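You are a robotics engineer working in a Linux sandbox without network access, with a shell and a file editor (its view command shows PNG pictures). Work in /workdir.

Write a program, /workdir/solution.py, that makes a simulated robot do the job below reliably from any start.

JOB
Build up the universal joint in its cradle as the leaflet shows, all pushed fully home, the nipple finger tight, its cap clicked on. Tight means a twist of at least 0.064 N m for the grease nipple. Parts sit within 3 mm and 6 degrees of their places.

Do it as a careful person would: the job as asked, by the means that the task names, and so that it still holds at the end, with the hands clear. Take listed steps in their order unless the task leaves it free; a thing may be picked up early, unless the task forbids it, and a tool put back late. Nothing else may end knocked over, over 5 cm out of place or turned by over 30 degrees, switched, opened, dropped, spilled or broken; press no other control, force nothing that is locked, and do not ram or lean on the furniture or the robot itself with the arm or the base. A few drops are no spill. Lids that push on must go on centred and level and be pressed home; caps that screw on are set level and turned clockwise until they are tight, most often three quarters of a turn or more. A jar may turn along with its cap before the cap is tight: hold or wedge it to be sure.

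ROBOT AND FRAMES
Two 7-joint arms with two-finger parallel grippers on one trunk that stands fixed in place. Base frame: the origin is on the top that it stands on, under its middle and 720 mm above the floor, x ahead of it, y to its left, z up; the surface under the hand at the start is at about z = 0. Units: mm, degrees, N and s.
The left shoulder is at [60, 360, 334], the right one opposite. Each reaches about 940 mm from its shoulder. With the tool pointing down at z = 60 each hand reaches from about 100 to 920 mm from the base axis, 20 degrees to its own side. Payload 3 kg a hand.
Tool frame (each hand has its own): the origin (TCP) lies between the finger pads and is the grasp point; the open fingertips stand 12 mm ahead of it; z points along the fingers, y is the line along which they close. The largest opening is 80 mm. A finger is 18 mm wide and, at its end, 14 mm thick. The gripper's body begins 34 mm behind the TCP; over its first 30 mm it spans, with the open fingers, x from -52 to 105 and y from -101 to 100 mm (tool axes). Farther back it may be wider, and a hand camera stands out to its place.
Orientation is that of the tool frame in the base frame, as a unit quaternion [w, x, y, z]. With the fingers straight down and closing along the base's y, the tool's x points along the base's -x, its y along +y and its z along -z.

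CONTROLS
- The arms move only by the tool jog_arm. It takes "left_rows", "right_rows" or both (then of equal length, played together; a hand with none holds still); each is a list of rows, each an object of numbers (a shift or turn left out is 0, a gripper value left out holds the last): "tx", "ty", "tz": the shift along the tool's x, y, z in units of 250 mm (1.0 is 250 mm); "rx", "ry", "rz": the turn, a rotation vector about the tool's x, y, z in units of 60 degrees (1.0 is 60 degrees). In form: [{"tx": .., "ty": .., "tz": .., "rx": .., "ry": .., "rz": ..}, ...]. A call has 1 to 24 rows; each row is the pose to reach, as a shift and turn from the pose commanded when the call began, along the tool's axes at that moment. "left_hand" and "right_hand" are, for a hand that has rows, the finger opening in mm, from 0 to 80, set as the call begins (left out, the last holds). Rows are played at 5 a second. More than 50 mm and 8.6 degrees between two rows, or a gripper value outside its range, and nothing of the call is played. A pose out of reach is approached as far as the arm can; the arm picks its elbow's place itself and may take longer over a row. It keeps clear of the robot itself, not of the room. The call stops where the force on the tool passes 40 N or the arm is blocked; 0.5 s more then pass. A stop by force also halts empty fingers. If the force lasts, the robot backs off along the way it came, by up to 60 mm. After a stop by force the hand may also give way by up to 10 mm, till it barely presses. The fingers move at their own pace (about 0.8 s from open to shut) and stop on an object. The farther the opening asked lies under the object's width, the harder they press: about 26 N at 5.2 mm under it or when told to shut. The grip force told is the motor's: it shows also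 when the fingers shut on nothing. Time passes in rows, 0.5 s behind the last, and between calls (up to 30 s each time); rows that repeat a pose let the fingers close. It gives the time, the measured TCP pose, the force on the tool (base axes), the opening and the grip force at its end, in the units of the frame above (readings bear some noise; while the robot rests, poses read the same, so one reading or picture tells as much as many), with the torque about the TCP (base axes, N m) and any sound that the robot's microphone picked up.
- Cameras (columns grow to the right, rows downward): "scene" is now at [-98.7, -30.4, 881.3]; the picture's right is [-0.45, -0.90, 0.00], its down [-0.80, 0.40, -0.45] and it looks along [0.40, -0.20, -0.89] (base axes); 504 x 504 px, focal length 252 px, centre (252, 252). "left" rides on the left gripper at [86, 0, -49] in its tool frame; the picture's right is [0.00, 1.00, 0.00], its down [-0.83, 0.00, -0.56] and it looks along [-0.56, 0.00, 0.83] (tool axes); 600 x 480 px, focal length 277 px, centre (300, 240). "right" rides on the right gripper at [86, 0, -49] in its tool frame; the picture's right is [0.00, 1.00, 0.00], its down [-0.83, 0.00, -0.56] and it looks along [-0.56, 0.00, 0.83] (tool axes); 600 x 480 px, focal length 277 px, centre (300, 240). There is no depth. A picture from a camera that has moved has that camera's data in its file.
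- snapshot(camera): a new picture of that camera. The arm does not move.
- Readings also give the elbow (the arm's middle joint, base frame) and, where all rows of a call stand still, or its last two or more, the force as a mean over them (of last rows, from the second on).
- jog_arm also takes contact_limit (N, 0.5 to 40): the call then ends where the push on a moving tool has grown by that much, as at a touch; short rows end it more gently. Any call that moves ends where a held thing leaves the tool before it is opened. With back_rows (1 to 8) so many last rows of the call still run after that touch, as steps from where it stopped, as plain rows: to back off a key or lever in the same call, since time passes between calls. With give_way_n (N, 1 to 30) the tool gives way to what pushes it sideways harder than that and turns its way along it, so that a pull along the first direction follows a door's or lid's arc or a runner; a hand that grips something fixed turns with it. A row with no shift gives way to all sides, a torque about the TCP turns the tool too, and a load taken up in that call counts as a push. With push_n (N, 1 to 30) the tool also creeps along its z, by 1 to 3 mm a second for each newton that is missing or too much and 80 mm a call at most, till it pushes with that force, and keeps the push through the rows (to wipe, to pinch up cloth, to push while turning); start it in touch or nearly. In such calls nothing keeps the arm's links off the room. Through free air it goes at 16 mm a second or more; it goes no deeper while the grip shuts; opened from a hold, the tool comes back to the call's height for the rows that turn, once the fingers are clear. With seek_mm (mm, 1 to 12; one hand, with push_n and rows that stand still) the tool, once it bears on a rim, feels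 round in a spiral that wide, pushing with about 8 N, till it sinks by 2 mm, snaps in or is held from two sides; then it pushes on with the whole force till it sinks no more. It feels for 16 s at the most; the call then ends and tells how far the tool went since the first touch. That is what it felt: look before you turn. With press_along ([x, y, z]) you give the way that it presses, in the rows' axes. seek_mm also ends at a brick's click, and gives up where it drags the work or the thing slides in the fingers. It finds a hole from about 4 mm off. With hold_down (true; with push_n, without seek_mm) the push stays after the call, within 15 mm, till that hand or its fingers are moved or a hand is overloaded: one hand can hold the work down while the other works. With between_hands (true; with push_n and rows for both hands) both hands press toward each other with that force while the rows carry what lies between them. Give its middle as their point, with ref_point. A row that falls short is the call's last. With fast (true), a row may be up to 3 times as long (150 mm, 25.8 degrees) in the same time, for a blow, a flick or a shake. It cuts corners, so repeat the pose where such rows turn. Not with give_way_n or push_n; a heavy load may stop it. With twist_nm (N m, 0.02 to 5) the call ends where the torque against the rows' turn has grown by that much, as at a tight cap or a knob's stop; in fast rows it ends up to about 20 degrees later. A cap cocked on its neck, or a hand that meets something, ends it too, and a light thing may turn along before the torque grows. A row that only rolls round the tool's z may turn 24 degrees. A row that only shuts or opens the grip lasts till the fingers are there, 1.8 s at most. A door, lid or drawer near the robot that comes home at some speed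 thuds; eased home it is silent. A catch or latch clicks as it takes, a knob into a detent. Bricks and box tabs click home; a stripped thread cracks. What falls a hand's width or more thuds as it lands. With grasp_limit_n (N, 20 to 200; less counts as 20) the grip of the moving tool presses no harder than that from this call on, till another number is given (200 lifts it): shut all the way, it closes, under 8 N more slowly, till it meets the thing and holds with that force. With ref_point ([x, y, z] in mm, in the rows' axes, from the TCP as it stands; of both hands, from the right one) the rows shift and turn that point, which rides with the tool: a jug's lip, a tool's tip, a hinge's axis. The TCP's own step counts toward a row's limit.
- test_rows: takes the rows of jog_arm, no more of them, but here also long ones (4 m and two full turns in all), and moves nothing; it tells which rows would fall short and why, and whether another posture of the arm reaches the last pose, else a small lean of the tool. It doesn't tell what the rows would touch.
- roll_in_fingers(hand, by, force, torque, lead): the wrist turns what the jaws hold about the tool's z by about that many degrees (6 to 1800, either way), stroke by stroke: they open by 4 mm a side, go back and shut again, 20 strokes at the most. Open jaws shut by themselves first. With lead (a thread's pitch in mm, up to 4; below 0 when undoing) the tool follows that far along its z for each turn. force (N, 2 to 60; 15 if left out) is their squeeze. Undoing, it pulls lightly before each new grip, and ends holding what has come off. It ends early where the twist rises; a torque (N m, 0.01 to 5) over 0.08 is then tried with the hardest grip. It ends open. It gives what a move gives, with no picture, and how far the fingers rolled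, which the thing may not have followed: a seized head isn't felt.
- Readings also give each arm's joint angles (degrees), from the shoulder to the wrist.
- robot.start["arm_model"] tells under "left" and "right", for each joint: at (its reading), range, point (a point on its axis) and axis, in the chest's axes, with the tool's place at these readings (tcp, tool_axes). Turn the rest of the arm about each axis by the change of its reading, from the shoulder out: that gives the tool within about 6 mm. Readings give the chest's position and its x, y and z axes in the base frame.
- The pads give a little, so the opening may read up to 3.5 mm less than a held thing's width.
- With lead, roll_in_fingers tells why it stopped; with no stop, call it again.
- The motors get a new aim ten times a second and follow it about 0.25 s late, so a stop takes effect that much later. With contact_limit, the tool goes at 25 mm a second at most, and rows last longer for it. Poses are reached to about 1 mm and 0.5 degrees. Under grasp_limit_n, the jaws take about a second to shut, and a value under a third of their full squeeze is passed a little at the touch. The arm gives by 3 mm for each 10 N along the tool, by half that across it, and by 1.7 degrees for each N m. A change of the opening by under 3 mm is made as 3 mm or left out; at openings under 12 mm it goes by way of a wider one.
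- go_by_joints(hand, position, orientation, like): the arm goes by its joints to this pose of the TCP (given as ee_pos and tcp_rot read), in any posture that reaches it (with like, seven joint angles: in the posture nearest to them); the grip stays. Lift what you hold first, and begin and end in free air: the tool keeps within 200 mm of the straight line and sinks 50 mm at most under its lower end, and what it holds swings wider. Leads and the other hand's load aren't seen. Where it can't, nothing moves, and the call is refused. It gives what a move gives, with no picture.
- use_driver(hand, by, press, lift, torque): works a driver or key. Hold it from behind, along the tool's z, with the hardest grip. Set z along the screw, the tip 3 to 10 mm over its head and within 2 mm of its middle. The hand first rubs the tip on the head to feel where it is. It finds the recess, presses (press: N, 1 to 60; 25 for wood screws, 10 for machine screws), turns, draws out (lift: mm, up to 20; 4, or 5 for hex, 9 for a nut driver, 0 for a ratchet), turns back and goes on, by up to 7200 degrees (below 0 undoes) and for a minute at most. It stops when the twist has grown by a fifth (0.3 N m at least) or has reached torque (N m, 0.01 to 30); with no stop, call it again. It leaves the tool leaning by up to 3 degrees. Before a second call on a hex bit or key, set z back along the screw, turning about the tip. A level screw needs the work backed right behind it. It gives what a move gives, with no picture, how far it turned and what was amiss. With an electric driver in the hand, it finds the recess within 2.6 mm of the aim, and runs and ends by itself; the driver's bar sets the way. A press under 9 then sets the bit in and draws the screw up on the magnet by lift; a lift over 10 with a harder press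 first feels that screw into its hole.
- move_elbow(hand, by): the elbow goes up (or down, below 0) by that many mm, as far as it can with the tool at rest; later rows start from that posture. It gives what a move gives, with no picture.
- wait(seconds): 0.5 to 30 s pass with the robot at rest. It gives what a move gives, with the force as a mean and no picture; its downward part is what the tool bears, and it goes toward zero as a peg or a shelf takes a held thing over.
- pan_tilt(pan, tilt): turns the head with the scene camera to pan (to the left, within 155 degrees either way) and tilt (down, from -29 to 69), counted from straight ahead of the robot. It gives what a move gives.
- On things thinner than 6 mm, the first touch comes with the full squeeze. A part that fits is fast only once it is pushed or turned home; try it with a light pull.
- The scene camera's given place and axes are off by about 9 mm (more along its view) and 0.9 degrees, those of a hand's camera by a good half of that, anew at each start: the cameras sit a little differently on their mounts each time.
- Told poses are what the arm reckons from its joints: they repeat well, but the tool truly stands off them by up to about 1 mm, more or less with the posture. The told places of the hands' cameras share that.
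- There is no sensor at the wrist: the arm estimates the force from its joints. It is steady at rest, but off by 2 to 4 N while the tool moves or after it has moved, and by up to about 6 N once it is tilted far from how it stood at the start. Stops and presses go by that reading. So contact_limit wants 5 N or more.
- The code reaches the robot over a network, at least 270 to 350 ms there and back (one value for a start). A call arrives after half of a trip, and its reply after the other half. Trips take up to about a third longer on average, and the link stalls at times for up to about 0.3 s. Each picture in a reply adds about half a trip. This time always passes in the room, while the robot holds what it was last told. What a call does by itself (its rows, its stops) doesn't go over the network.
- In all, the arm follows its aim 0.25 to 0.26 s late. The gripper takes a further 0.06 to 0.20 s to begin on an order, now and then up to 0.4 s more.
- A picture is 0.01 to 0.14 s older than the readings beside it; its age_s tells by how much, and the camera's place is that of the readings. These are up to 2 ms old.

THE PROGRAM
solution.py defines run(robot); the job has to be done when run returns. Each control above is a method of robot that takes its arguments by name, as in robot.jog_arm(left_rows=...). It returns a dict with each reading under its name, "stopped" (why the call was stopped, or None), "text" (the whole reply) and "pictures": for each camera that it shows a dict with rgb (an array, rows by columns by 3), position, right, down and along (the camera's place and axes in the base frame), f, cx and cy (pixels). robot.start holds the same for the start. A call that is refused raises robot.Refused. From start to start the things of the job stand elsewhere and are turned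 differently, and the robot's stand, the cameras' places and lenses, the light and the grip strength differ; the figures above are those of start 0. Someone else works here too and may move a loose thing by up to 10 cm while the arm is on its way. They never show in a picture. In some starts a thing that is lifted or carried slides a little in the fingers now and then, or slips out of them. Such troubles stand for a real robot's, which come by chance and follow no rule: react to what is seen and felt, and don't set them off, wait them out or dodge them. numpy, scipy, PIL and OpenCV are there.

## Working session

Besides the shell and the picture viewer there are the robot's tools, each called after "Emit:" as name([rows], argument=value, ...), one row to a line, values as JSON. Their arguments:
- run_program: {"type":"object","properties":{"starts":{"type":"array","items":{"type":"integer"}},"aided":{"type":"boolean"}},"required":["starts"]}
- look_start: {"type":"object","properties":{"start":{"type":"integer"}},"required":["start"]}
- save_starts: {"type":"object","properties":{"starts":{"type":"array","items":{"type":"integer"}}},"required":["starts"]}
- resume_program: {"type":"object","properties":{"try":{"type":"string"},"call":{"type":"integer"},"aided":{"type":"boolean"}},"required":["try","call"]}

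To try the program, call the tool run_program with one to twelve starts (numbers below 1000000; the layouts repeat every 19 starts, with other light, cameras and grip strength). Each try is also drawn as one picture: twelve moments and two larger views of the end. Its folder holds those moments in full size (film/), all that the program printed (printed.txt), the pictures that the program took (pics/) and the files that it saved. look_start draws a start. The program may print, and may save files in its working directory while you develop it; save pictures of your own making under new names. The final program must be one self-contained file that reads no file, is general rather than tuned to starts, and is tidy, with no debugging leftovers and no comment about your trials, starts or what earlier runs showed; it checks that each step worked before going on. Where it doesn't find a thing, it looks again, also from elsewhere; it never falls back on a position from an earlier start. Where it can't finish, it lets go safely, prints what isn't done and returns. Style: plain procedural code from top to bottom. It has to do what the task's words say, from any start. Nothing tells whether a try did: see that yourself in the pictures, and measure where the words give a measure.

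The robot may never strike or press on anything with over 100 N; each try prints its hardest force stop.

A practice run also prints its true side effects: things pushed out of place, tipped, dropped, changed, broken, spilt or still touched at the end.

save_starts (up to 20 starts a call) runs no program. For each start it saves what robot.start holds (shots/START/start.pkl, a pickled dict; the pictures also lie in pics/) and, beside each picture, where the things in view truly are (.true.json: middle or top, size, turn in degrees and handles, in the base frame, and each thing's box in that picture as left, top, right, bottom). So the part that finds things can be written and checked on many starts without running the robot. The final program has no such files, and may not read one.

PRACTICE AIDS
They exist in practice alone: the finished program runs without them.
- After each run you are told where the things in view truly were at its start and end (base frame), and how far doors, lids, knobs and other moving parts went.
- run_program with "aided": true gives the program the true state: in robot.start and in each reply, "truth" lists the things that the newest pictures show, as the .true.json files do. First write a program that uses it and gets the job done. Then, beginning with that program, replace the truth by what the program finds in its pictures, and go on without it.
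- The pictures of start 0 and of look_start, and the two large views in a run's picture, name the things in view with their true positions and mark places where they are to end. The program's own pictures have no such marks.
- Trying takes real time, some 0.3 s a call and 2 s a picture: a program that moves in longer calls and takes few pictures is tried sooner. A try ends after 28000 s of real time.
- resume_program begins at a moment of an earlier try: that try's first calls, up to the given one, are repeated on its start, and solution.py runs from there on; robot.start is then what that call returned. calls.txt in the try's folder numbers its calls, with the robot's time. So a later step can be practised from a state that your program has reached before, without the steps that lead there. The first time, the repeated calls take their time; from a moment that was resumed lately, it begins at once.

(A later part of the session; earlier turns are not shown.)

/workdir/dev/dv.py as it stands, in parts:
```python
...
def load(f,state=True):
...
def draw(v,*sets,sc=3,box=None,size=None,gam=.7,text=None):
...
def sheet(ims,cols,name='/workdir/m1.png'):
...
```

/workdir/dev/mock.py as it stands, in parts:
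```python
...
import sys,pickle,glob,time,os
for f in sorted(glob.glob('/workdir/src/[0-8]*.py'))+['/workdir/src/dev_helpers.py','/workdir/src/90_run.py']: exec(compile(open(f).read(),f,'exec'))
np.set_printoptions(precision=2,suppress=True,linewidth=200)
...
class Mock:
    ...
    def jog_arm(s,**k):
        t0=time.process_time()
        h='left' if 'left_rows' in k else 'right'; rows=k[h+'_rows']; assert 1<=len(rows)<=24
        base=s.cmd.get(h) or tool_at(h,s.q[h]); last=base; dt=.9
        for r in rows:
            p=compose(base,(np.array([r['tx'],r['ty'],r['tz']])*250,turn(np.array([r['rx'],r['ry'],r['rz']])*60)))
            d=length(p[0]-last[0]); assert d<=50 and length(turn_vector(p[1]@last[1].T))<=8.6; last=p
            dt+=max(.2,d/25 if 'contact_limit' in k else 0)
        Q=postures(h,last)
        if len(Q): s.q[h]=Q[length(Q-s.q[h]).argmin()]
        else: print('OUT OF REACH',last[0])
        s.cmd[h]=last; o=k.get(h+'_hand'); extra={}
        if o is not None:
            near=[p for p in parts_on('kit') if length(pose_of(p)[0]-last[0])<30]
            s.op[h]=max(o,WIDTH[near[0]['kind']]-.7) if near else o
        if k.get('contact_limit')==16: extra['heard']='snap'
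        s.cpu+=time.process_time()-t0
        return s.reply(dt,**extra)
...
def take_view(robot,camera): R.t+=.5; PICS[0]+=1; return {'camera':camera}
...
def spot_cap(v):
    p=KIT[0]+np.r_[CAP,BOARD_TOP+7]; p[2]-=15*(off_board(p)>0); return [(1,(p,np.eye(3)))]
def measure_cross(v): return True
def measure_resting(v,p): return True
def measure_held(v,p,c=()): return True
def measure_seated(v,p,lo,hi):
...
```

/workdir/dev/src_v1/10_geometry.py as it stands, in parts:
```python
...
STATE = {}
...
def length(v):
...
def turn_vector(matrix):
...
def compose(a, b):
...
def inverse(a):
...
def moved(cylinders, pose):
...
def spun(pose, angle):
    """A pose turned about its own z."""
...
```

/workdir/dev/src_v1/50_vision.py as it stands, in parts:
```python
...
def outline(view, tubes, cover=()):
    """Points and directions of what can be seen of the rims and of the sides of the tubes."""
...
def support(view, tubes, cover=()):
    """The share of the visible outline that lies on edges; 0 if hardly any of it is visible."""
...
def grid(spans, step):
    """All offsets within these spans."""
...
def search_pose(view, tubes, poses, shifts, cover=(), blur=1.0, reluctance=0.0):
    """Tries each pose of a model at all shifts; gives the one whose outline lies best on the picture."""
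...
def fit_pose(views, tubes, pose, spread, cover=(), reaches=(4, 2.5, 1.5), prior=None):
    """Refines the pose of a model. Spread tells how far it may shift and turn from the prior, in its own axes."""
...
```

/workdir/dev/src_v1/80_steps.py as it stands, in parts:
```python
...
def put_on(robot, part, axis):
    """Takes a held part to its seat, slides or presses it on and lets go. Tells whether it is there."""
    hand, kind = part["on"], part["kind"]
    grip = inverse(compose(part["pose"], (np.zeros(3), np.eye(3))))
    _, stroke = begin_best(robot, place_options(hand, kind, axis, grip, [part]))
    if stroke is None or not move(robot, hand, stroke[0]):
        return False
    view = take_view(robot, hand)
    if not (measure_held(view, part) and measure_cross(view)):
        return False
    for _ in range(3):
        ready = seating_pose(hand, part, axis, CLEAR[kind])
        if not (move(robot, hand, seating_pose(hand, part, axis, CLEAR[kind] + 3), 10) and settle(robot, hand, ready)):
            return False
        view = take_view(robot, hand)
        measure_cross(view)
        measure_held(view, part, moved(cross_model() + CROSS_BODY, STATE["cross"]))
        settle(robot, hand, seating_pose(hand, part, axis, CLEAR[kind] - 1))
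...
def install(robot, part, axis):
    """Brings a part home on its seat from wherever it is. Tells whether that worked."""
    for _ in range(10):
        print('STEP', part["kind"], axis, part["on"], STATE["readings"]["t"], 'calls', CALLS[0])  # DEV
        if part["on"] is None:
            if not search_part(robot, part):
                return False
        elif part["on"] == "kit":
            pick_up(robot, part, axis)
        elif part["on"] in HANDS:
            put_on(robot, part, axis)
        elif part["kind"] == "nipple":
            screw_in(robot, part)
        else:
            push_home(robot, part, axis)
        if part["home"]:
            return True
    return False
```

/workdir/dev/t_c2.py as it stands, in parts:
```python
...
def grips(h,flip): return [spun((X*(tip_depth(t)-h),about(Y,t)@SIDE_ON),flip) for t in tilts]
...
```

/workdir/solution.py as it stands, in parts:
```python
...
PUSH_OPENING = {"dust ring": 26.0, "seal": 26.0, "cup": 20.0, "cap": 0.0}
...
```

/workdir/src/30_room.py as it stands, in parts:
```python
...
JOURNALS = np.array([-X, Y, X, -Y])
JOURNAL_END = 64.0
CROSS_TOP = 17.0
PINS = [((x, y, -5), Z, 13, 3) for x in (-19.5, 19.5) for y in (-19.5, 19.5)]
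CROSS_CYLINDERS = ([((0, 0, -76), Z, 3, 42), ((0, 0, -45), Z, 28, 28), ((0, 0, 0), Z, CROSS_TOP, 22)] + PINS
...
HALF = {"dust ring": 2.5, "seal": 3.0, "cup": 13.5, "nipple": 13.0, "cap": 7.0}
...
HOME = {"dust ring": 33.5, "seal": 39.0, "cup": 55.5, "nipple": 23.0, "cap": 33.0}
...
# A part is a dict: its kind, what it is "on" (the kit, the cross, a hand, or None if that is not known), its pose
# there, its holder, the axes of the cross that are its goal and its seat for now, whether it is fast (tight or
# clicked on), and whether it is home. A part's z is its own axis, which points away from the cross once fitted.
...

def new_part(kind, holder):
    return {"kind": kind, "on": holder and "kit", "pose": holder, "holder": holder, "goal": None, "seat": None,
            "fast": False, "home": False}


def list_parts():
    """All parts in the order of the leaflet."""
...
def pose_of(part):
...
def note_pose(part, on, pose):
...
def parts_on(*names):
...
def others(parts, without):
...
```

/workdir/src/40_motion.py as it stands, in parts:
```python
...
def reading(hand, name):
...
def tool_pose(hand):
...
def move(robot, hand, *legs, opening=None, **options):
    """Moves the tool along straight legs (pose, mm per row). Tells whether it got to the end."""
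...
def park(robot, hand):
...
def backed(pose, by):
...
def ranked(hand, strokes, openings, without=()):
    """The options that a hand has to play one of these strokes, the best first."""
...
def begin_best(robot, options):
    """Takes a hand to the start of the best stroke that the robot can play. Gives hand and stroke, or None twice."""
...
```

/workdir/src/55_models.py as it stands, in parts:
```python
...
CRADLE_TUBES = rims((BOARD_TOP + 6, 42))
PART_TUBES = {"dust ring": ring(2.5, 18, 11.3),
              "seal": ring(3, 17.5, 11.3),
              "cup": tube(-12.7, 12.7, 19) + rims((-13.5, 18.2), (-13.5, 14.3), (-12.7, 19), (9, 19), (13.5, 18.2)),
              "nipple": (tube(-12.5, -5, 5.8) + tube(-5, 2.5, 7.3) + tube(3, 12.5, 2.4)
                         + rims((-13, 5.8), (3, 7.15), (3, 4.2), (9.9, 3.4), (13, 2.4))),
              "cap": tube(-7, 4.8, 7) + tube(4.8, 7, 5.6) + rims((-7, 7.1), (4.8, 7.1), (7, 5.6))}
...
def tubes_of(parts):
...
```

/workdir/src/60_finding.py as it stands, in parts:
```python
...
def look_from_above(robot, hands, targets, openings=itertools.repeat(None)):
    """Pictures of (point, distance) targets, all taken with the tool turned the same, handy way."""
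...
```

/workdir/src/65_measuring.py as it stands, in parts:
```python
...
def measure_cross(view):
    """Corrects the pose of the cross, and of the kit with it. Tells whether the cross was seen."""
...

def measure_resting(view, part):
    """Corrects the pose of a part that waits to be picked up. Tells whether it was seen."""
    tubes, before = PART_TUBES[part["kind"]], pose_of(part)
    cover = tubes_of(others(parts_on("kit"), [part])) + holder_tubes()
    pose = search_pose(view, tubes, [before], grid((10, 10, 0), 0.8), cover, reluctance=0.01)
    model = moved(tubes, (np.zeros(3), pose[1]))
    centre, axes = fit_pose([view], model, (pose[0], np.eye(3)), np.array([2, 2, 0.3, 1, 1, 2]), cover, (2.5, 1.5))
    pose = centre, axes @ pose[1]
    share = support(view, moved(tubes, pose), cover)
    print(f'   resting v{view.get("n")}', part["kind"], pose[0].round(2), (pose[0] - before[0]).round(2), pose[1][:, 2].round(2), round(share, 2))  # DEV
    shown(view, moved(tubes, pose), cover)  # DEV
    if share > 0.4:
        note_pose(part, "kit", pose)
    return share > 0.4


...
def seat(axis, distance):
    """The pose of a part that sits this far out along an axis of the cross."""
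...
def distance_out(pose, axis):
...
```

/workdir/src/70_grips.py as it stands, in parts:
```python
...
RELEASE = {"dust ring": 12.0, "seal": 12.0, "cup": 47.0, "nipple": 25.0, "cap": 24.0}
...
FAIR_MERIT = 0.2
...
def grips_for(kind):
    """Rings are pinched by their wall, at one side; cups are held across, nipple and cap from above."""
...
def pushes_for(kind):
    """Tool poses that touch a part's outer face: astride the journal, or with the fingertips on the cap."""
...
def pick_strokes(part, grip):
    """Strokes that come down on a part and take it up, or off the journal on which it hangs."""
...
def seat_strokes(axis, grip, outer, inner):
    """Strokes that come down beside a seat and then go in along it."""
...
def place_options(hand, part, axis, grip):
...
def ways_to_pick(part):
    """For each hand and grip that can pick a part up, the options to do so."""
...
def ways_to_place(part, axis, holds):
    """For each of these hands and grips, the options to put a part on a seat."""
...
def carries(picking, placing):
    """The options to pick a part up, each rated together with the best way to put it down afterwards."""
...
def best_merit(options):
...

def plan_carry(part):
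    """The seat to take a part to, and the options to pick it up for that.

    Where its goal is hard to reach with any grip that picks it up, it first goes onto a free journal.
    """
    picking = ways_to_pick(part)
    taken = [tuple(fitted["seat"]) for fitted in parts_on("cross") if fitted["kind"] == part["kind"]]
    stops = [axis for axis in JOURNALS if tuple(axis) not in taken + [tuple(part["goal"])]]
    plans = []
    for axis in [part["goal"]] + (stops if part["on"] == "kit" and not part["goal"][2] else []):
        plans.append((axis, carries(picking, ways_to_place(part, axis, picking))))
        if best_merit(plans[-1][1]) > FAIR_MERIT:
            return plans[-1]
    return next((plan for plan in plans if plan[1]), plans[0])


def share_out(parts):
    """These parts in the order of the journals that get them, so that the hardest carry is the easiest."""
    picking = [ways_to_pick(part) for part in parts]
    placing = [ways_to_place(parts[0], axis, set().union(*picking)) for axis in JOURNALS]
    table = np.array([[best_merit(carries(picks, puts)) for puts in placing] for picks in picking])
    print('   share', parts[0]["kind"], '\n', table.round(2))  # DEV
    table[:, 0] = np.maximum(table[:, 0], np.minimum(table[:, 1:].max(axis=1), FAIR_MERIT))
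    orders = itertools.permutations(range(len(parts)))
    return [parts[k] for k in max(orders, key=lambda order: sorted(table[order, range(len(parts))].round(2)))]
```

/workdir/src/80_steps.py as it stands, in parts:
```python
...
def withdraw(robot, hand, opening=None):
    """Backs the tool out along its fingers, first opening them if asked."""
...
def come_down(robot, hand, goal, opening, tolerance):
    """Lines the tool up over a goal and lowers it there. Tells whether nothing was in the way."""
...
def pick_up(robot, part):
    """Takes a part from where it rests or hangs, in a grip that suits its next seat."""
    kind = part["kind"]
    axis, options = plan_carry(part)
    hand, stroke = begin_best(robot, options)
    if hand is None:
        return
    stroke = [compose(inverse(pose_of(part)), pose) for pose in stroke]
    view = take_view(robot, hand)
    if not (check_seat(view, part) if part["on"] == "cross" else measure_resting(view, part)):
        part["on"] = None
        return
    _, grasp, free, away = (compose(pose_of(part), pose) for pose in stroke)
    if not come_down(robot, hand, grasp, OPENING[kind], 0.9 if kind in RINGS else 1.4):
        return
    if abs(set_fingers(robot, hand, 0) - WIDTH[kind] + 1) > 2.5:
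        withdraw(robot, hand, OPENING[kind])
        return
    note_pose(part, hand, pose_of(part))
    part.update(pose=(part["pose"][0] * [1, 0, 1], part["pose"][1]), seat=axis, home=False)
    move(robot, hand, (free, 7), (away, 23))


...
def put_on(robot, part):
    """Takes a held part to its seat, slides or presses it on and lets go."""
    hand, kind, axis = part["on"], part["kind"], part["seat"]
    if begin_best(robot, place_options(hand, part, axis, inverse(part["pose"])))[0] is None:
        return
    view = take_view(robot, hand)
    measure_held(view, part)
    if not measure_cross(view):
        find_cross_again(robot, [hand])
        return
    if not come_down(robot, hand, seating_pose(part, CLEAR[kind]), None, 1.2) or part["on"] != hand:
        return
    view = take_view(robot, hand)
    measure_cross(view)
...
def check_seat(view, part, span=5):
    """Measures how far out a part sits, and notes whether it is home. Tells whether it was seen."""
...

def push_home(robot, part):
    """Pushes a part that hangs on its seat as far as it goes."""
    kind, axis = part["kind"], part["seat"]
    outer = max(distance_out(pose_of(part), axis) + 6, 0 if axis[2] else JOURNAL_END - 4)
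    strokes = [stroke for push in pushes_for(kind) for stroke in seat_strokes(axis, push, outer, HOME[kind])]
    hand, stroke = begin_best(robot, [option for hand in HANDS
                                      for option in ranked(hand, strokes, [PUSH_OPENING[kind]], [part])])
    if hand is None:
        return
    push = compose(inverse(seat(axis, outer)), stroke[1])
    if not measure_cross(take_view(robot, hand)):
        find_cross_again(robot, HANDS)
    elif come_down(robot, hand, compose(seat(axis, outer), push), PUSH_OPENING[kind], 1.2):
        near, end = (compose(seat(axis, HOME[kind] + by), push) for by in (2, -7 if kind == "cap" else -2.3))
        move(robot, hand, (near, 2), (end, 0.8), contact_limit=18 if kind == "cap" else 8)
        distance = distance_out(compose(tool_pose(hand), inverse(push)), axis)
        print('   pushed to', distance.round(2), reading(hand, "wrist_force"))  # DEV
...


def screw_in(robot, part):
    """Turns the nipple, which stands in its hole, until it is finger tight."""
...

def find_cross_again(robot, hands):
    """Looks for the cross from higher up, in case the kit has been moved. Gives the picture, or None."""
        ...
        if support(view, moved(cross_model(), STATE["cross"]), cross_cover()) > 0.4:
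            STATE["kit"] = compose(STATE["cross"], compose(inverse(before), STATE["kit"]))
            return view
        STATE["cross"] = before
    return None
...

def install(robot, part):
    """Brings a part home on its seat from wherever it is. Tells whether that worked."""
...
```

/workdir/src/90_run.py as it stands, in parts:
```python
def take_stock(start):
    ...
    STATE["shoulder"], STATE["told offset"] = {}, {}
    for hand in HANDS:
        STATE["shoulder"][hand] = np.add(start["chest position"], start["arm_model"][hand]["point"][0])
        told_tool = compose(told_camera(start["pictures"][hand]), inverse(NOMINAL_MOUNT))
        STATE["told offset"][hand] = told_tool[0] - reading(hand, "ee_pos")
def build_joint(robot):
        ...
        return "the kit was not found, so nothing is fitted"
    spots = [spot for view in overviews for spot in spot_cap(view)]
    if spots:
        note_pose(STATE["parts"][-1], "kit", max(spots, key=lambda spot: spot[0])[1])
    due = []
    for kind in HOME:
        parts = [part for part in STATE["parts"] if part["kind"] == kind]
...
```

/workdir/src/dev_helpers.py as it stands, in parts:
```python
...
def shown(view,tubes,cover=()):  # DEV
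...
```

```bash
cd /workdir; python3 dev/t_c3.py 45,-150 39,-128 32,-118 39,-78 | grep -v seal; python3 - <<'EOF'
import json,glob
for s in (0,19,4,2,15):
    f=glob.glob(f'/workdir/shots/{s}/pics/*scene*.true.json')
    if not f: print(s,'none'); continue
    d=json.load(open(f[0])); d=d if isinstance(d,list) else d.get('things',d)
    print(s)
    for t in d:
        n=t['name']
        if not any(k in n for k in ('dust ring','seal','needle')): print('   ',n,{k:v for k,v in t.items() if k in('centre','middle','top','size','yaw','tilt')})
EOF
```

```text
45,-150
dust l     x        x        x     ( -99)   ( -99)   0.1/18   0.1/19   0.1/16   0.2/11   0.2/ 5      x    
dust l     x     ( -99)   ( -99)   ( -99)   0.3/19   0.4/18   0.5/14   0.6/ 1      x        x        x    
dust r     x        x        x     ( -99)   ( -99)   ( -99)   ( -99)   ( -99)   ( -99)   0.1/ 5      x    
dust r     x     ( -11)   ( -99)   ( -99)   ( -99)   ( -99)   ( -99)   ( -99)      x        x        x    
39,-128
dust l     x        x        x     ( -99)   (   8)   (   8)   0.0/19   0.1/16   0.3/11   0.4/ 5      x    
dust l     x     ( -99)   ( -99)   ( -99)   0.3/19   0.5/18   0.6/14   0.8/ 1      x        x        x    
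dust r     x        x        x     ( -99)   (   8)   (   8)   ( -99)   ( -99)   ( -10)   0.4/ 5      x    
dust r     x     ( -99)   ( -99)   ( -99)   (  25)   ( -99)   ( -99)   ( -99)      x        x        x    
32,-118
dust l     x        x        x     ( -99)   (   1)   (   3)   (   8)   0.1/16   0.3/11   0.4/ 5      x    
dust l     x     ( -99)   ( -99)   ( -99)   0.3/19   0.5/18   0.6/14   0.8/ 1      x        x        x    
dust r     x        x        x     ( -99)   (   1)   ( -99)   ( -99)   ( -99)   (  -7)   0.4/ 5      x    
dust r     x     ( -99)   ( -99)   ( -99)  -0.3/19   ( -99)   ( -99)   ( -99)      x        x        x    
39,-78
dust l     x        x        x     ( -99)   0.2/14   0.4/18   0.6/19   0.8/16   0.9/11   0.8/ 5      x    
dust l     x     ( -99)   ( -99)   0.6/16   0.9/19   0.9/18   0.9/14   0.9/ 1      x        x        x    
dust r     x        x        x    -0.2/ 1  -0.1/14   ( -99)   ( -99)   ( -21)   0.2/11   0.8/ 5      x    
dust r     x     ( -99)   ( -99)  -0.1/16  -0.1/19   ( -99)   ( -99)  -0.1/ 1      x        x        x    
0
    grease nipple {'centre': [385.0, -336.0, 33.0], 'size': [17.0, 15.0, 26.0], 'yaw': -90.0, 'tilt': 0}
    dust cap {'centre': [422.0, -434.0, 22.0], 'size': [14.0, 14.0, 14.0], 'yaw': 57.0, 'tilt': 0}
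    leaflet {'centre': [773.0, 29.0, 133.0], 'size': [420.0, 193.0, 265.0], 'yaw': -94.0, 'tilt': 0}
    pebble {'centre': [605.0, 34.0, 4.0], 'size': [16.0, 14.0, 9.0], 'yaw': -71.0, 'tilt': 0}
    pebble {'centre': [600.0, -27.0, 5.0], 'size': [20.0, 16.0, 10.0], 'yaw': 53.0, 'tilt': 0}
19
    grease nipple {'centre': [385.0, -336.0, 33.0], 'size': [17.0, 15.0, 26.0], 'yaw': -90.0, 'tilt': 0}
    dust cap {'centre': [422.0, -434.0, 22.0], 'size': [14.0, 14.0, 14.0], 'yaw': 57.0, 'tilt': 0}
    leaflet {'centre': [773.0, 29.0, 133.0], 'size': [420.0, 193.0, 265.0], 'yaw': -94.0, 'tilt': 0}
    lorry joint cross {'centre': [280.0, -186.0, 94.0], 'size': [128.0, 128.0, 34.0], 'yaw': -90.0, 'tilt': 0}
    pebble {'centre': [605.0, 34.0, 4.0], 'size': [16.0, 14.0, 9.0], 'yaw': -71.0, 'tilt': 0}
    pebble {'centre': [600.0, -27.0, 5.0], 'size': [20.0, 16.0, 10.0], 'yaw': 53.0, 'tilt': 0}
4
    grease nipple {'centre': [385.0, -486.0, 33.0], 'size': [17.0, 15.0, 26.0], 'yaw': -90.0, 'tilt': 0}
    new filter element {'centre': [370.0, 16.0, 50.0], 'size': [52.0, 52.0, 70.0], 'yaw': -90.0, 'tilt': 0}
    lorry joint cross {'centre': [280.0, -336.0, 94.0], 'size': [128.0, 128.0, 34.0], 'yaw': -90.0, 'tilt': 0}
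    wing nut {'centre': [300.0, 191.0, 157.0], 'size': [49.0, 21.0, 24.0], 'yaw': -90.0, 'tilt': 0}
    copper washer {'centre': [300.0, 191.0, 143.0], 'size': [30.0, 29.0, 5.0], 'yaw': -90.0, 'tilt': 0}
    filter cover {'centre': [300.0, 191.0, 106.0], 'size': [80.0, 80.0, 69.0], 'yaw': -90.0, 'tilt': 0}
    pebble {'centre': [604.0, -116.0, 4.0], 'size': [16.0, 14.0, 9.0], 'yaw': -71.0, 'tilt': 0}
2
    grease nipple {'centre': [385.0, -436.0, 33.0], 'size': [17.0, 15.0, 26.0], 'yaw': -90.0, 'tilt': 0}
    dust cap {'centre': [340.0, -260.0, 22.0], 'size': [14.0, 14.0, 14.0], 'yaw': 93.0, 'tilt': 0}
    leaflet {'centre': [750.0, -69.0, 133.0], 'size': [420.0, 193.0, 265.0], 'yaw': -94.0, 'tilt': 0}
    lorry joint cross {'centre': [280.0, -286.0, 94.0], 'size': [128.0, 128.0, 34.0], 'yaw': -90.0, 'tilt': 0}
    pebble {'centre': [605.0, -66.0, 4.0], 'size': [16.0, 14.0, 9.0], 'yaw': -71.0, 'tilt': 0}
    pebble {'centre': [600.0, -127.0, 5.0], 'size': [20.0, 16.0, 10.0], 'yaw': 53.0, 'tilt': 0}
    new filter element {'centre': [370.0, 66.0, 50.0], 'size': [52.0, 52.0, 70.0], 'yaw': -90.0, 'tilt': 0}
15
    grease nipple {'centre': [435.0, -436.0, 33.0], 'size': [17.0, 15.0, 26.0], 'yaw': -90.0, 'tilt': 0}
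    dust cap {'centre': [397.0, -324.0, 22.0], 'size': [14.0, 14.0, 14.0], 'yaw': -99.0, 'tilt': 0}
    new filter element {'centre': [420.0, 66.0, 50.0], 'size': [52.0, 52.0, 70.0], 'yaw': -90.0, 'tilt': 0}
    wing nut {'centre': [350.0, 241.0, 157.0], 'size': [49.0, 21.0, 24.0], 'yaw': -90.0, 'tilt': 0}
    filter cover {'centre': [350.0, 241.0, 106.0], 'size': [80.0, 80.0, 69.0], 'yaw': -90.0, 'tilt': 0}
```

View /workdir/shots/4/pics/000_scene.png

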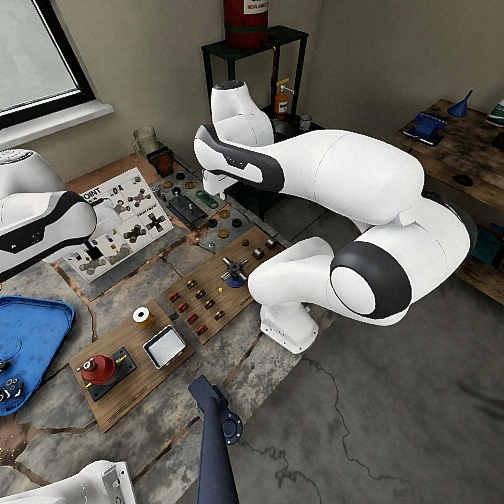

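```bash
cd /workdir; python3 - <<'EOF'
def sub(p,a,b,n=1):
    s=open(p).read(); assert s.count(a)>=1,(p,a); open(p,'w').write(s.replace(a,b))
F='/workdir/src/60_finding.py'; S='/workdir/src/80_steps.py'; U='/workdir/src/90_run.py'; ME='/workdir/src/65_measuring.py'
s=open(S).read()
i=s.index('def push_home'); j=s.index('def screw_in')
s=s[:i]+'''def line_up_push(robot, kind, axis, outer, inner, opening, without):
    """Brings the fingers down in front of a seat. Gives the hand and its pose in the frame of the seat."""
    strokes = [stroke for push in pushes_for(kind) for stroke in seat_strokes(axis, push, outer, inner)]
    hand, stroke = begin_best(robot, [option for hand in HANDS for option in ranked(hand, strokes, [opening], without)])
    if hand is not None:
        push = compose(inverse(seat(axis, outer)), stroke[1])
        if not measure_cross(take_view(robot, hand)):
            find_cross_again(robot, HANDS)
        elif come_down(robot, hand, compose(seat(axis, outer), push), opening, 1.2):
            return hand, push
    return None, None


def push_home(robot, part):
    """Pushes a part that hangs on its seat as far as it goes."""
    kind, axis = part["kind"], part["seat"]
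    outer = max(distance_out(pose_of(part), axis) + 6, 0 if axis[2] else JOURNAL_END - 4)
    hand, push = line_up_push(robot, kind, axis, outer, HOME[kind], PUSH_OPENING[kind], [part])
    if hand is None:
        return
    near, end = (compose(seat(axis, HOME[kind] + by), push) for by in (2, -7 if kind == "cap" else -2.3))
    move(robot, hand, (near, 2), (end, 0.8), contact_limit=18 if kind == "cap" else 8)
    distance = distance_out(compose(tool_pose(hand), inverse(push)), axis)
    print('   pushed to', distance.round(2), reading(hand, "wrist_force"))  # DEV
    note_pose(part, "cross", seat(axis, distance))
    part["fast"] = True
    clear = compose(seat(axis, distance + 4), push)
    move(robot, hand, (clear, 3), (backed(clear, 22), 8), (backed(clear, 60), 20))
    check_seat(take_view(robot, hand), part)


def make_room(robot):
    """Slides the kit a little away if the journal that faces the robot is too near to it to be worked on."""
    axis = min(JOURNALS, key=lambda journal: STATE["cross"][1][0] @ journal)
    part = STATE["parts"][0]
    if any(best_merit(place_options(hand, part, axis, grip)) > 0.55
           for hand in HANDS for grip in grips_for(part["kind"])):
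        return
    touch = JOURNAL_END - HALF[part["kind"]]
    for _ in range(3):
        hand, push = line_up_push(robot, part["kind"], axis, touch + 6, touch + 1, 0, [])
        if hand is not None:
            move(robot, hand, (compose(seat(axis, touch - 47), push), 3), contact_limit=32)
            distance = distance_out(compose(tool_pose(hand), inverse(push)), axis)
            clear = compose(seat(axis, distance + 6), push)
            move(robot, hand, (clear, 3), (backed(clear, 60), 15))
            for name in ("kit", "cross"):
                STATE[name] = compose(STATE[name], (axis * (distance - touch), np.eye(3)))
            find_cross_again(robot, HANDS)
            return


'''+s[j:]
s=s.replace('''            STATE["kit"] = compose(STATE["cross"], compose(inverse(before), STATE["kit"]))
            return view''','''            STATE["kit"] = compose(STATE["cross"], compose(inverse(before), STATE["kit"]))
            measure_kit([view])
            return view''')
open(S,'w').write(s)
sub(ME,'''def measure_resting(''','''def measure_kit(views):
    """Corrects how the board is turned, from the parts that wait in their holders."""
    waiting = [piece for part in parts_on("kit") if part["holder"]
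               for piece in moved(PART_TUBES[part["kind"]], part["holder"])]
    turned = [spun(STATE["kit"], yaw) for yaw in sorted(np.arange(-6, 6.1, 0.5), key=abs)]
    pose = search_pose(views[0], waiting + CRADLE_TUBES, turned, grid((2, 2, 0), 1), reluctance=0.01)
    STATE["kit"] = fit_pose(views, waiting + CRADLE_TUBES, pose, np.array([1, 1, 0.1, 0.02, 0.02, 0.5]), (), (2.5, 1.5))
    print('   kit', STATE["kit"][0].round(2), turn_vector(STATE["kit"][1]).round(2), [round(support(view, moved(waiting, STATE["kit"])), 2) for view in views if waiting])  # DEV
    shown(views[0], moved(waiting + CRADLE_TUBES, STATE["kit"]))  # DEV


def measure_resting(''')
sub(U,'''    spots = [spot for view''','''    measure_kit(overviews)
    spots = [spot for view''')
sub(U,'''    due = []
''','''    make_room(robot)
    due = []
''')
sub('/workdir/dev/mock.py',"near=[p for p in parts_on('kit') if length(pose_of(p)[0]-last[0])<30]","near=[p for p in parts_on('kit','cross') if length(pose_of(p)[0]-last[0])<30 and not p['home']]")
sub('/workdir/dev/mock.py',"def measure_cross(v): return True","def measure_cross(v): return True\ndef measure_kit(v): pass\ndef find_cross_again(robot,hands): return look_from_above(robot, hands, [(STATE['cross'][0], 300)])[0]")
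EOF
cat > dev/t_kit.py <<'EOF'
exec(open('/workdir/dev/dv.py').read())
R='/workdir/runs/017_start3/'
vs=[load(R+'v001.pkl'),load(R+'v005.pkl')]; load(R+'v009.pkl'); STATE['parts']=list_parts()
for v in vs: v.pop('n',None); v.pop('clear',None)
print(STATE['kit'][0],turn_vector(STATE['kit'][1]))
K=STATE['kit']
for yaw in (0,3,-4):
    STATE['kit']=spun(K,yaw); t=time.time(); measure_kit(vs); print(time.time()-t)
    STATE['kit']=spun(K,yaw); t=time.time(); measure_kit(vs[1:]); print(time.time()-t)
for v in vs: print(spot_cap(v))
sheet([draw(v,outline(v,tubes_of(parts_on('kit'))+moved(CRADLE_TUBES,STATE['kit']))[0],sc=1.6) for v in vs],2)
EOF
python3 dev/t_kit.py; (python3 dev/mock.py 0 -100 > /tmp/mock_a.txt 2>&1 &); python3 dev/mock.py 0 -150 > /tmp/mock_b.txt 2>&1; sleep 3; grep -v -e ^STEP -e taken -e pushed /tmp/mock_b.txt | cut -c1-110; tail -n 2 /tmp/mock_a.txt
```

```text
[ 329.26 -187.21   94.12] [-0.09  0.05 -0.02]
   kit [ 329.72 -186.07   94.1 ] [-0.1   0.04  0.  ] [0.87, 0.74]
1.8601574897766113
   kit [ 328.94 -187.41   94.09] [-0.1   0.05 -0.02] [0.86]
1.733316421508789
   kit [ 329.72 -186.08   94.1 ] [-0.1   0.04  0.  ] [0.87, 0.74]
1.6867611408233643
   kit [ 328.38 -187.58   94.1 ] [-0.09  0.04  0.15] [0.81]
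1.241865634918213
   kit [ 329.72 -186.07   94.1 ] [-0.1   0.04  0.  ] [0.87, 0.74]
1.3596491813659668
   kit [ 328.94 -187.41   94.09] [-0.1   0.05 -0.02] [0.86]
1.2361516952514648
   spot_cap [(0.203, [184.0, -315.0, 7.0], False), (0.109, [439.0, -343.0, 22.0], True), (0.098, [251.0, -42.0, 22.0], True), (0.087, [434.0, -18.0, 22.0], True), (0.081, [434.0, -43.0, 22.0], True), (0.069, [219.0, 188.0, 7.0], False)]
[(np.float32(0.20286492), (array([ 183.83, -314.97,    7.42]), array([[1., 0., 0.],
       [0., 1., 0.],
       [0., 0., 1.]]))), (np.float32(0.06911844), (array([219.04, 187.52,   6.55]), array([[1., 0., 0.],
       [0., 1., 0.],
       [0., 0., 1.]]))), (np.float32(0.032960102), (array([404.04, 187.44,   6.4 ]), array([[1., 0., 0.],
       [0., 1., 0.],
       [0., 0., 1.]])))]
   spot_cap [(0.208, [181.0, -317.0, 7.0], False), (0.119, [436.0, -345.0, 22.0], True), (0.09, [431.0, -43.0, 22.0], True), (0.086, [311.0, -43.0, 22.0], True), (0.081, [251.0, -45.0, 22.0], True), (0.073, [369.0, -38.0, 22.0], True)]
[(np.float32(0.20760807), (array([ 181.33, -317.47,    7.43]), array([[1., 0., 0.],
       [0., 1., 0.],
       [0., 0., 1.]]))), (np.float32(0.066984504), (array([219.04, 187.52,   6.55]), array([[1., 0., 0.],
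       [0., 1., 0.],
       [0., 0., 1.]]))), (np.float32(0.04344049), (array([446.5 ,  99.92,   6.51]), array([[1., 0., 0.],
       [0., 1., 0.],
       [0., 0., 1.]]))), (np.float32(0.035472773), (array([583.95, -30.13,   6.62]), array([[1., 0., 0.],
       [0., 1., 0.],
       [0., 0., 1.]]))), (np.float32(0.030868463), (array([611.45, -27.65,   6.59]), array([[1., 0., 0.],
       [0., 1., 0.],
       [0., 0., 1.]]))), (np.float32(0.030335203), (array([551.45, -32.62,   6.65]), array([[1., 0., 0.],
       [0., 1., 0.],
       [0., 0., 1.]])))]
   begin right merit 0.96 at [ 350.5 -406.2  355.3] z [-0.56  0.   -0.83] x [-0.83  0.    0.56]
   begin left merit 0.94 at [ 341.1 -230.9  355.3] z [-0.48 -0.28 -0.83] x [-0.72 -0.41  0.56]
   begin left merit 0.10 at [ 201.4 -333.7   96.7] z [ 0.   -0.71 -0.71] x [ 1.  0. -0.]
   begin left merit 0.96 at [ 293.7 -278.5  305.3] z [ 0.28 -0.48 -0.83] x [ 0.41 -0.72  0.56]
   share dust ring 
 [[0.58 1.23 1.18 0.68]
 [0.57 1.24 1.17 0.86]
 [0.57 1.12 1.13 0.42]
 [0.56 1.25 1.16 0.28]]
   begin left merit 0.57 at [ 426.  -206.8   43.6] z [ 0.   -0.26 -0.97] x [-0.    0.97 -0.26]
   begin left merit 0.46 at [ 256.  -314.    93.4] z [ 0.   -0.26 -0.97] x [ 0.   -0.97  0.26]
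   begin left merit 0.89 at [ 255.9 -336.2   97.7] z [ 0.  0. -1.] x [1. 0. 0.]
   begin left merit 1.25 at [ 252.  -208.8   38.2] z [ 0.  0. -1.] x [-0.  1.  0.]
   begin left merit 0.96 at [ 348.6 -265.2   99.2] z [-0.  0. -1.] x [-1. -0.  0.]
   begin left merit 0.96 at [ 327.  -265.1   97.7] z [ 0.  0. -1.] x [0. 1. 0.]
   begin left merit 1.13 at [ 310.  -206.8   43.6] z [ 0.   -0.26 -0.97] x [-0.    0.97 -0.26]
   begin left merit 0.84 at [ 398.  -355.8  104.6] z [ 0.   -0.26 -0.97] x [-0.    0.97 -0.26]
   begin left merit 0.94 at [ 398.1 -336.2   97.7] z [ 0.  0. -1.] x [1. 0. 0.]
   begin right merit 0.86 at [ 368.  -206.8   43.6] z [ 0.   -0.26 -0.97] x [-0.    0.97 -0.26]
   begin right merit 0.66 at [ 315.2 -407.2  113. ] z [-0.71 -0.   -0.71] x [ 0.71  0.   -0.71]
   begin right merit 0.63 at [ 328.8 -407.3   97.2] z [-0.5   0.   -0.87] x [ 0. -1.  0.]
   begin right merit 0.96 at [ 356.1 -285.7  195.3] z [-0.28 -0.48 -0.83] x [-0.41 -0.72  0.56]
   share seal 
 [[0.59 1.23 1.16 0.86]
 [0.59 1.24 1.16 0.89]
 [0.59 1.24 1.15 0.88]
 [0.58 1.25 1.14 0.74]]
   begin left merit 0.58 at [ 310.  -128.8   37.7] z [ 0.  0. -1.] x [-0.  1.  0.]
   begin left merit 0.48 at [ 256.  -314.6   99.2] z [-0. -0. -1.] x [ 0. -1.  0.]
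   begin left merit 0.87 at [ 252.1 -336.2   97.7] z [ 0.  0. -1.] x [1. 0. 0.]
   begin left merit 1.25 at [ 252.  -128.8   37.7] z [ 0.  0. -1.] x [-0.  1.  0.]
   begin left merit 0.96 at [ 348.6 -265.2   99.2] z [-0.  0. -1.] x [-1. -0.  0.]
   begin left merit 0.96 at [ 327.  -261.3   97.7] z [ 0.  0. -1.] x [0. 1. 0.]
   begin left merit 1.16 at [ 426.  -128.8   37.7] z [ 0.  0. -1.] x [-0.  1.  0.]
   begin left merit 0.84 at [ 398.  -355.8  104.6] z [ 0.   -0.26 -0.97] x [-0.    0.97 -0.26]
   begin left merit 0.94 at [ 401.9 -336.2   97.7] z [ 0.  0. -1.] x [1. 0. 0.]
   begin right merit 0.89 at [ 368.  -128.8   37.7] z [ 0.  0. -1.] x [-0.  1.  0.]
   begin right merit 0.66 at [ 315.3 -407.2  113. ] z [-0.71  0.   -0.71] x [ 0.71  0.   -0.71]
   begin right merit 0.68 at [ 329.5 -411.1   96.7] z [-0.71  0.   -0.71] x [ 0. -1.  0.]
   begin right merit 0.96 at [ 356.1 -285.7  195.3] z [-0.28 -0.48 -0.83] x [-0.41 -0.72  0.56]
   share cup 
 [[-0.55  0.99  1.05  0.88]
 [-0.63  0.92  1.05  0.87]
 [-0.58  0.9   0.91  0.82]
 [-0.72  0.15  0.17  0.15]]
   begin right merit -0.72 at [ 262.  -486.1   41.1] z [-0.34  0.12 -0.93] x [-0.94 -0.04  0.34]
Not finished: a cup could not be fitted, and the steps after it are left undone.
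END 496.0 calls 204
think 17.345552222999995 hold 127.65257202109882 pics 61
```

View /workdir/m1.png

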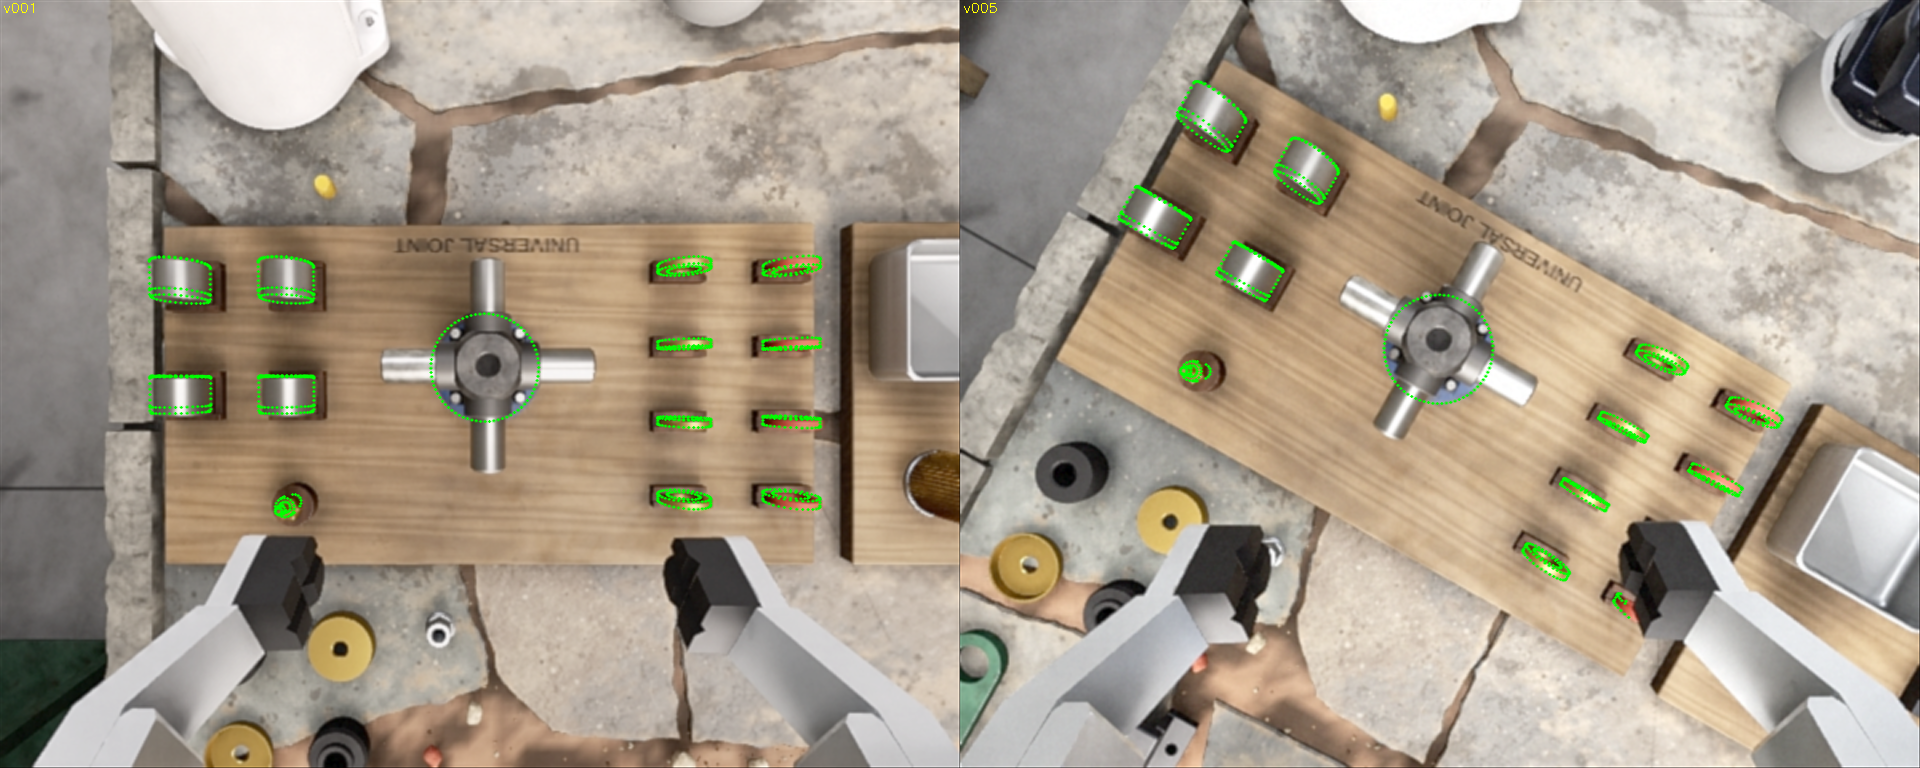

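```bash
cd /workdir; python3 - <<'EOF'
def sub(p,a,b,n=1):
    s=open(p).read(); assert s.count(a)>=1,(p,a); open(p,'w').write(s.replace(a,b))
R='/workdir/src/30_room.py'; G='/workdir/src/70_grips.py'; S='/workdir/src/80_steps.py'; U='/workdir/src/90_run.py'; ME='/workdir/src/65_measuring.py'
sub(R,'JOURNAL_END = 64.0\n','JOURNAL_END = 64.0\nJOURNAL_RADIUS = 11.0\n')
sub(R,'''# there, its holder, the axes''','''# there, where it last rested, the axes''')
sub(R,'''def new_part(kind, holder):
    return {"kind": kind, "on": holder and "kit", "pose": holder, "holder": holder, "goal": None, "seat": None,''',
'''def new_part(kind, pose):
    return {"kind": kind, "on": pose and "kit", "pose": pose, "rest": pose, "goal": None, "seat": None,''')
sub(ME,'''    waiting = [piece for part in parts_on("kit") if part["holder"]
               for piece in moved(PART_TUBES[part["kind"]], part["holder"])]
''','''    waiting = moved(tubes_of(parts_on("kit")), inverse(STATE["kit"]))
''')
s=open(G).read()
i=s.index('def plan_carry'); j=s.index('def share_out')
s=s[:i]+'''def seats_for(part):
    """The goal of a part, and then the free journals on which it could change hands or grips."""
    taken = [fitted["seat"] for fitted in others(parts_on("cross"), [part]) if fitted["kind"] == part["kind"]]
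    free = [axis for axis in JOURNALS if all(axis @ other < 1 for other in taken + [part["goal"]])]
    return [part["goal"]] + ([] if part["goal"][2] else free)


def plan_carry(part):
    """The seat to take a part to, and the options to pick it up for that: straight to its goal if that is fair."""
    picking, plans = ways_to_pick(part), []
    for axis in seats_for(part)[:1 if part["on"] == "cross" else None]:
        plans.append((axis, carries(picking, ways_to_place(part, axis, picking))))
        if best_merit(plans[-1][1]) > FAIR_MERIT:
            break
    return max(plans, key=lambda plan: best_merit(plan[1]) - 0.15 * (plan is not plans[0]))


'''+s[j:]
open(G,'w').write(s)
sub(S,'''    hand, kind, axis = part["on"], part["kind"], part["seat"]
    if begin_best(robot, place_options(hand, part, axis, inverse(part["pose"])))[0] is None:
        return
''','''    hand, kind = part["on"], part["kind"]
    for axis in [part["seat"]] + seats_for(part)[1:]:
        if part["on"] == hand and begin_best(robot, place_options(hand, part, axis, inverse(part["pose"])))[0]:
            break
    else:
        return
    part["seat"] = axis
''')
sub(S,'''    note_pose(part, hand, pose_of(part))
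    part.update(''','''    if part["on"] == "kit":
        part["rest"] = part["pose"]
    note_pose(part, hand, pose_of(part))
    part.update(''')
sub(S,'''    touch = JOURNAL_END - HALF[part["kind"]]
    for _ in range(3):
        hand, push = line_up_push(robot, part["kind"], axis, touch + 6, touch + 1, 0, [])''','''    # The wide open fingers bear on the two journals that lie across the way.
    touch = JOURNAL_RADIUS - HALF[part["kind"]]
    for _ in range(3):
        hand, push = line_up_push(robot, part["kind"], axis, touch + 6, touch + 1, 76, [])''')
sub(S,'''def install(robot, part):''','''def put_back(robot, part):
    """Sets a held part down where it was picked up."""
    hand, kind = part["on"], part["kind"]
    strokes = pick_strokes(dict(part, on="kit", pose=part["rest"]), inverse(part["pose"]))
    stroke = begin_best(robot, ranked(hand, [stroke[:2] for stroke in strokes], [RELEASE[kind]]))[1]
    if stroke:
        move(robot, hand, (stroke[1], 3), contact_limit=8)
        part.update(on="kit", pose=part["rest"])
        withdraw(robot, hand, RELEASE[kind])


def install(robot, part):''')
sub(U,'''    for hand in HANDS:
        park(robot, hand)
''','''    for part in parts_on(*HANDS):
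        put_back(robot, part)
    for hand in HANDS:
        park(robot, hand)
''')
EOF
(python3 dev/mock.py 50 0 -149 -131 > /tmp/mock_a.txt 2>&1 &); python3 dev/mock.py 0 -150 > /tmp/mock_b.txt 2>&1; sleep 3; head -n 4 /tmp/mock_b.txt; awk '/share cup/{f=1} f' /tmp/mock_b.txt | cut -c1-110;  awk '/share cup/{f=1} f' /tmp/mock_a.txt | grep -v -e ^STEP -e taken| cut -c1-110
```

```text
   begin right merit 0.96 at [ 350.5 -406.2  355.3] z [-0.56  0.   -0.83] x [-0.83  0.    0.56]
   begin left merit 0.94 at [ 341.1 -230.9  355.3] z [-0.48 -0.28 -0.83] x [-0.72 -0.41  0.56]
   begin left merit 0.87 at [ 254.4 -336.2   97.7] z [ 0.  0. -1.] x [1. 0. 0.]
   begin left merit 0.96 at [ 293.7 -278.5  305.3] z [ 0.28 -0.48 -0.83] x [ 0.41 -0.72  0.56]
   share cup 
 [[-0.55  0.99  1.05  0.88]
 [-0.63  0.92  1.05  0.87]
 [-0.58  0.9   0.91  0.82]
 [-0.72  0.15  0.17  0.15]]
STEP cup [-1. -0. -0.] None kit 461.6 calls 190
   begin right merit 0.16 at [ 262.  -487.6   43.1] z [-0.5   0.22 -0.84] x [-0.87 -0.13  0.48]
STEP cup [-1. -0. -0.] [1. 0. 0.] right 483.8 calls 197
   begin right merit 0.76 at [ 409.  -336.2  103.4] z [-0.5  -0.   -0.87] x [-0.87 -0.    0.5 ]
   taken to 53.0 
STEP cup [-1. -0. -0.] [1. 0. 0.] cross 500.5 calls 203
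   begin left merit 1.05 at [ 382.5 -336.2   97.2] z [ 0.  0. -1.] x [-1. -0.  0.]
STEP cup [-1. -0. -0.] [-1. -0. -0.] left 521.6 calls 213
   begin left merit 0.86 at [ 245.  -336.2   97.2] z [ 0. -0. -1.] x [1. 0. 0.]
   taken to 53.0 
STEP cup [0. 1. 0.] None kit 540.1 calls 219
   begin right merit 0.92 at [ 347.  -486.2   41.6] z [-0.5   0.11 -0.86] x [-0.87 -0.07  0.5 ]
STEP cup [0. 1. 0.] [0. 1. 0.] right 560.0 calls 229
   begin right merit 0.70 at [ 329.9 -254.2  101.1] z [-0.33 -0.5  -0.8 ] x [ 0.19 -0.87  0.46]
   taken to 53.0 
STEP cup [1. 0. 0.] None kit 576.2 calls 235
   begin right merit 0.86 at [ 262.  -567.6   43.1] z [-0.5   0.22 -0.84] x [-0.87 -0.13  0.48]
STEP cup [1. 0. 0.] [1. 0. 0.] right 591.8 calls 242
   begin right merit 0.78 at [ 409.  -336.2  103.4] z [-0.5  -0.   -0.87] x [-0.87 -0.    0.5 ]
   taken to 53.0 
STEP cup [-0. -1. -0.] None kit 607.6 calls 248
   begin right merit 0.87 at [ 347.  -565.2   39.9] z [-0.5   0.   -0.87] x [-0.87 -0.    0.5 ]
STEP cup [-0. -1. -0.] [-0. -1. -0.] right 621.5 calls 254
   begin right merit 0.67 at [ 329.8 -418.2   99.1] z [-0.43  0.5  -0.75] x [0.25 0.87 0.43]
   taken to 53.0 
   begin right merit 0.97 at [ 377.5 -365.3  195.3] z [-0.48  0.28 -0.83] x [-0.72  0.41  0.56]
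STEP nipple [0. 0. 1.] None kit 640.3 calls 261
   begin right merit 0.88 at [ 432.  -486.2   44.3] z [-0.61 -0.35 -0.71] x [-0.61 -0.35  0.71]
STEP nipple [0. 0. 1.] [0. 0. 1.] right 652.3 calls 266
   begin right merit 0.67 at [ 327.  -336.2  140.3] z [-0.61 -0.35 -0.71] x [-0.61 -0.35  0.71]
   taken to 25.5 
STEP nipple [0. 0. 1.] [0. 0. 1.] cross 666.2 calls 272
   begin left merit 0.95 at [ 327.  -336.2  143.2] z [-0.  0. -1.] x [-0.87  0.5   0.  ]
   roll l 771.9 [327.0, -336.2, 125.7] e  F [0, 0, 0] op 28.0 0 J [70, 49, -1, 75, 1, 56, 38]   torque asked
   begin left merit 0.92 at [ 377.5 -307.1  195.3] z [-0.48 -0.28 -0.83] x [-0.72 -0.41  0.56]
STEP cap [0. 0. 1.] None kit 776.9 calls 284
   begin right merit 0.49 at [ 397.  -375.9   29.9] z [-0.43  0.25 -0.87] x [-0.75  0.43  0.5 ]
STEP cap [0. 0. 1.] [0. 0. 1.] right 797.2 calls 294
   begin right merit 0.65 at [ 330.4 -336.2  148.9] z [-0.5   0.   -0.87] x [-0.87  0.    0.5 ]
   jog r 810.3 [330.4, -336.2, 129.9] e [-0.0, 0.0, 0.0, 0.0] F [0, 0, 0] op 13.3 0 J [-74, -38, 86, 156, 40, 
   taken to 28.0 snap
   begin right merit 0.94 at [ 385.3 -336.2  195.3] z [-0.56  0.   -0.83] x [-0.83  0.    0.56]
The universal joint is built up.
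END 820.6 calls 304
think 27.437459074999985 hold 214.4015758956256 pics 94
   share cup 
 [[0.57 1.03 1.06 0.81]
 [0.44 1.   1.04 0.8 ]
 [0.75 0.85 0.87 0.8 ]
 [1.1  1.22 1.26 1.15]]
   begin left merit 1.10 at [ 265.  -335.2   37.2] z [ 0.  0. -1.] x [1. 0. 0.]
   begin left merit 0.97 at [ 248.  -186.2   97.2] z [-0.  0. -1.] x [-1.  0.  0.]
   begin right merit 1.00 at [ 350.  -335.2   39.9] z [-0.5   0.   -0.87] x [-0.87 -0.    0.5 ]
   begin right merit 0.77 at [ 330.  -104.2   99.9] z [ 0.   -0.5  -0.87] x [ 0.   -0.87  0.5 ]
   begin left merit 1.10 at [ 265.  -413.5   40.5] z [ 0.   -0.26 -0.97] x [1. 0. 0.]
   begin left merit 0.96 at [ 412.  -186.2  100.7] z [ 0. -0. -1.] x [1. 0. 0.]
   begin left merit 1.05 at [ 350.  -413.2   41.7] z [ 0.17 -0.25 -0.95] x [0.98 0.04 0.17]
   begin left merit 0.83 at [ 330.  -268.2  102. ] z [ 0.   -0.17 -0.98] x [-0.   -0.98  0.17]
   begin left merit 0.97 at [ 300.9 -135.7  195.3] z [ 0.28 -0.48 -0.83] x [ 0.41 -0.72  0.56]
   begin left merit 1.12 at [ 435.  -336.2   43.5] z [ 0.22 -0.13 -0.97] x [ 0.84 -0.48  0.26]
   begin left merit 0.88 at [ 330.  -186.2  139.5] z [ 0.13 -0.22 -0.97] x [ 0.48 -0.84  0.26]
   begin left merit 0.96 at [ 330.  -186.2  143.2] z [ 0. -0. -1.] x [ 0.87 -0.5   0.  ]
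   roll l 679.7 [330.0, -186.2, 125.7] e  F [0, 0, 0] op 28.0 0 J [49, 27, 16, 114, -11, 40, -139]   torque as
   begin left merit 0.97 at [ 300.9 -135.7  195.3] z [ 0.28 -0.48 -0.83] x [ 0.41 -0.72  0.56]
   begin left merit 0.12 at [ 184.9 -317.2   15. ] z [-0.26  0.   -0.97] x [ 0.97  0.   -0.26]
   begin left merit 0.86 at [ 333.9 -186.2  149. ] z [-0.26  0.   -0.97] x [ 0.97  0.   -0.26]
   jog l 712.9 [333.9, -186.2, 130.0] e [-0.0, 0.0, 0.0, 0.0] F [0, 0, 0] op 13.3 0 J [56, 30, 5, 107, 14, 52,
   begin left merit 0.97 at [ 300.9 -135.7  195.3] z [ 0.28 -0.48 -0.83] x [ 0.41 -0.72  0.56]
The universal joint is built up.
END 730.3 calls 256
think 28.648995434000014 hold 195.44582363027578 pics 88
```

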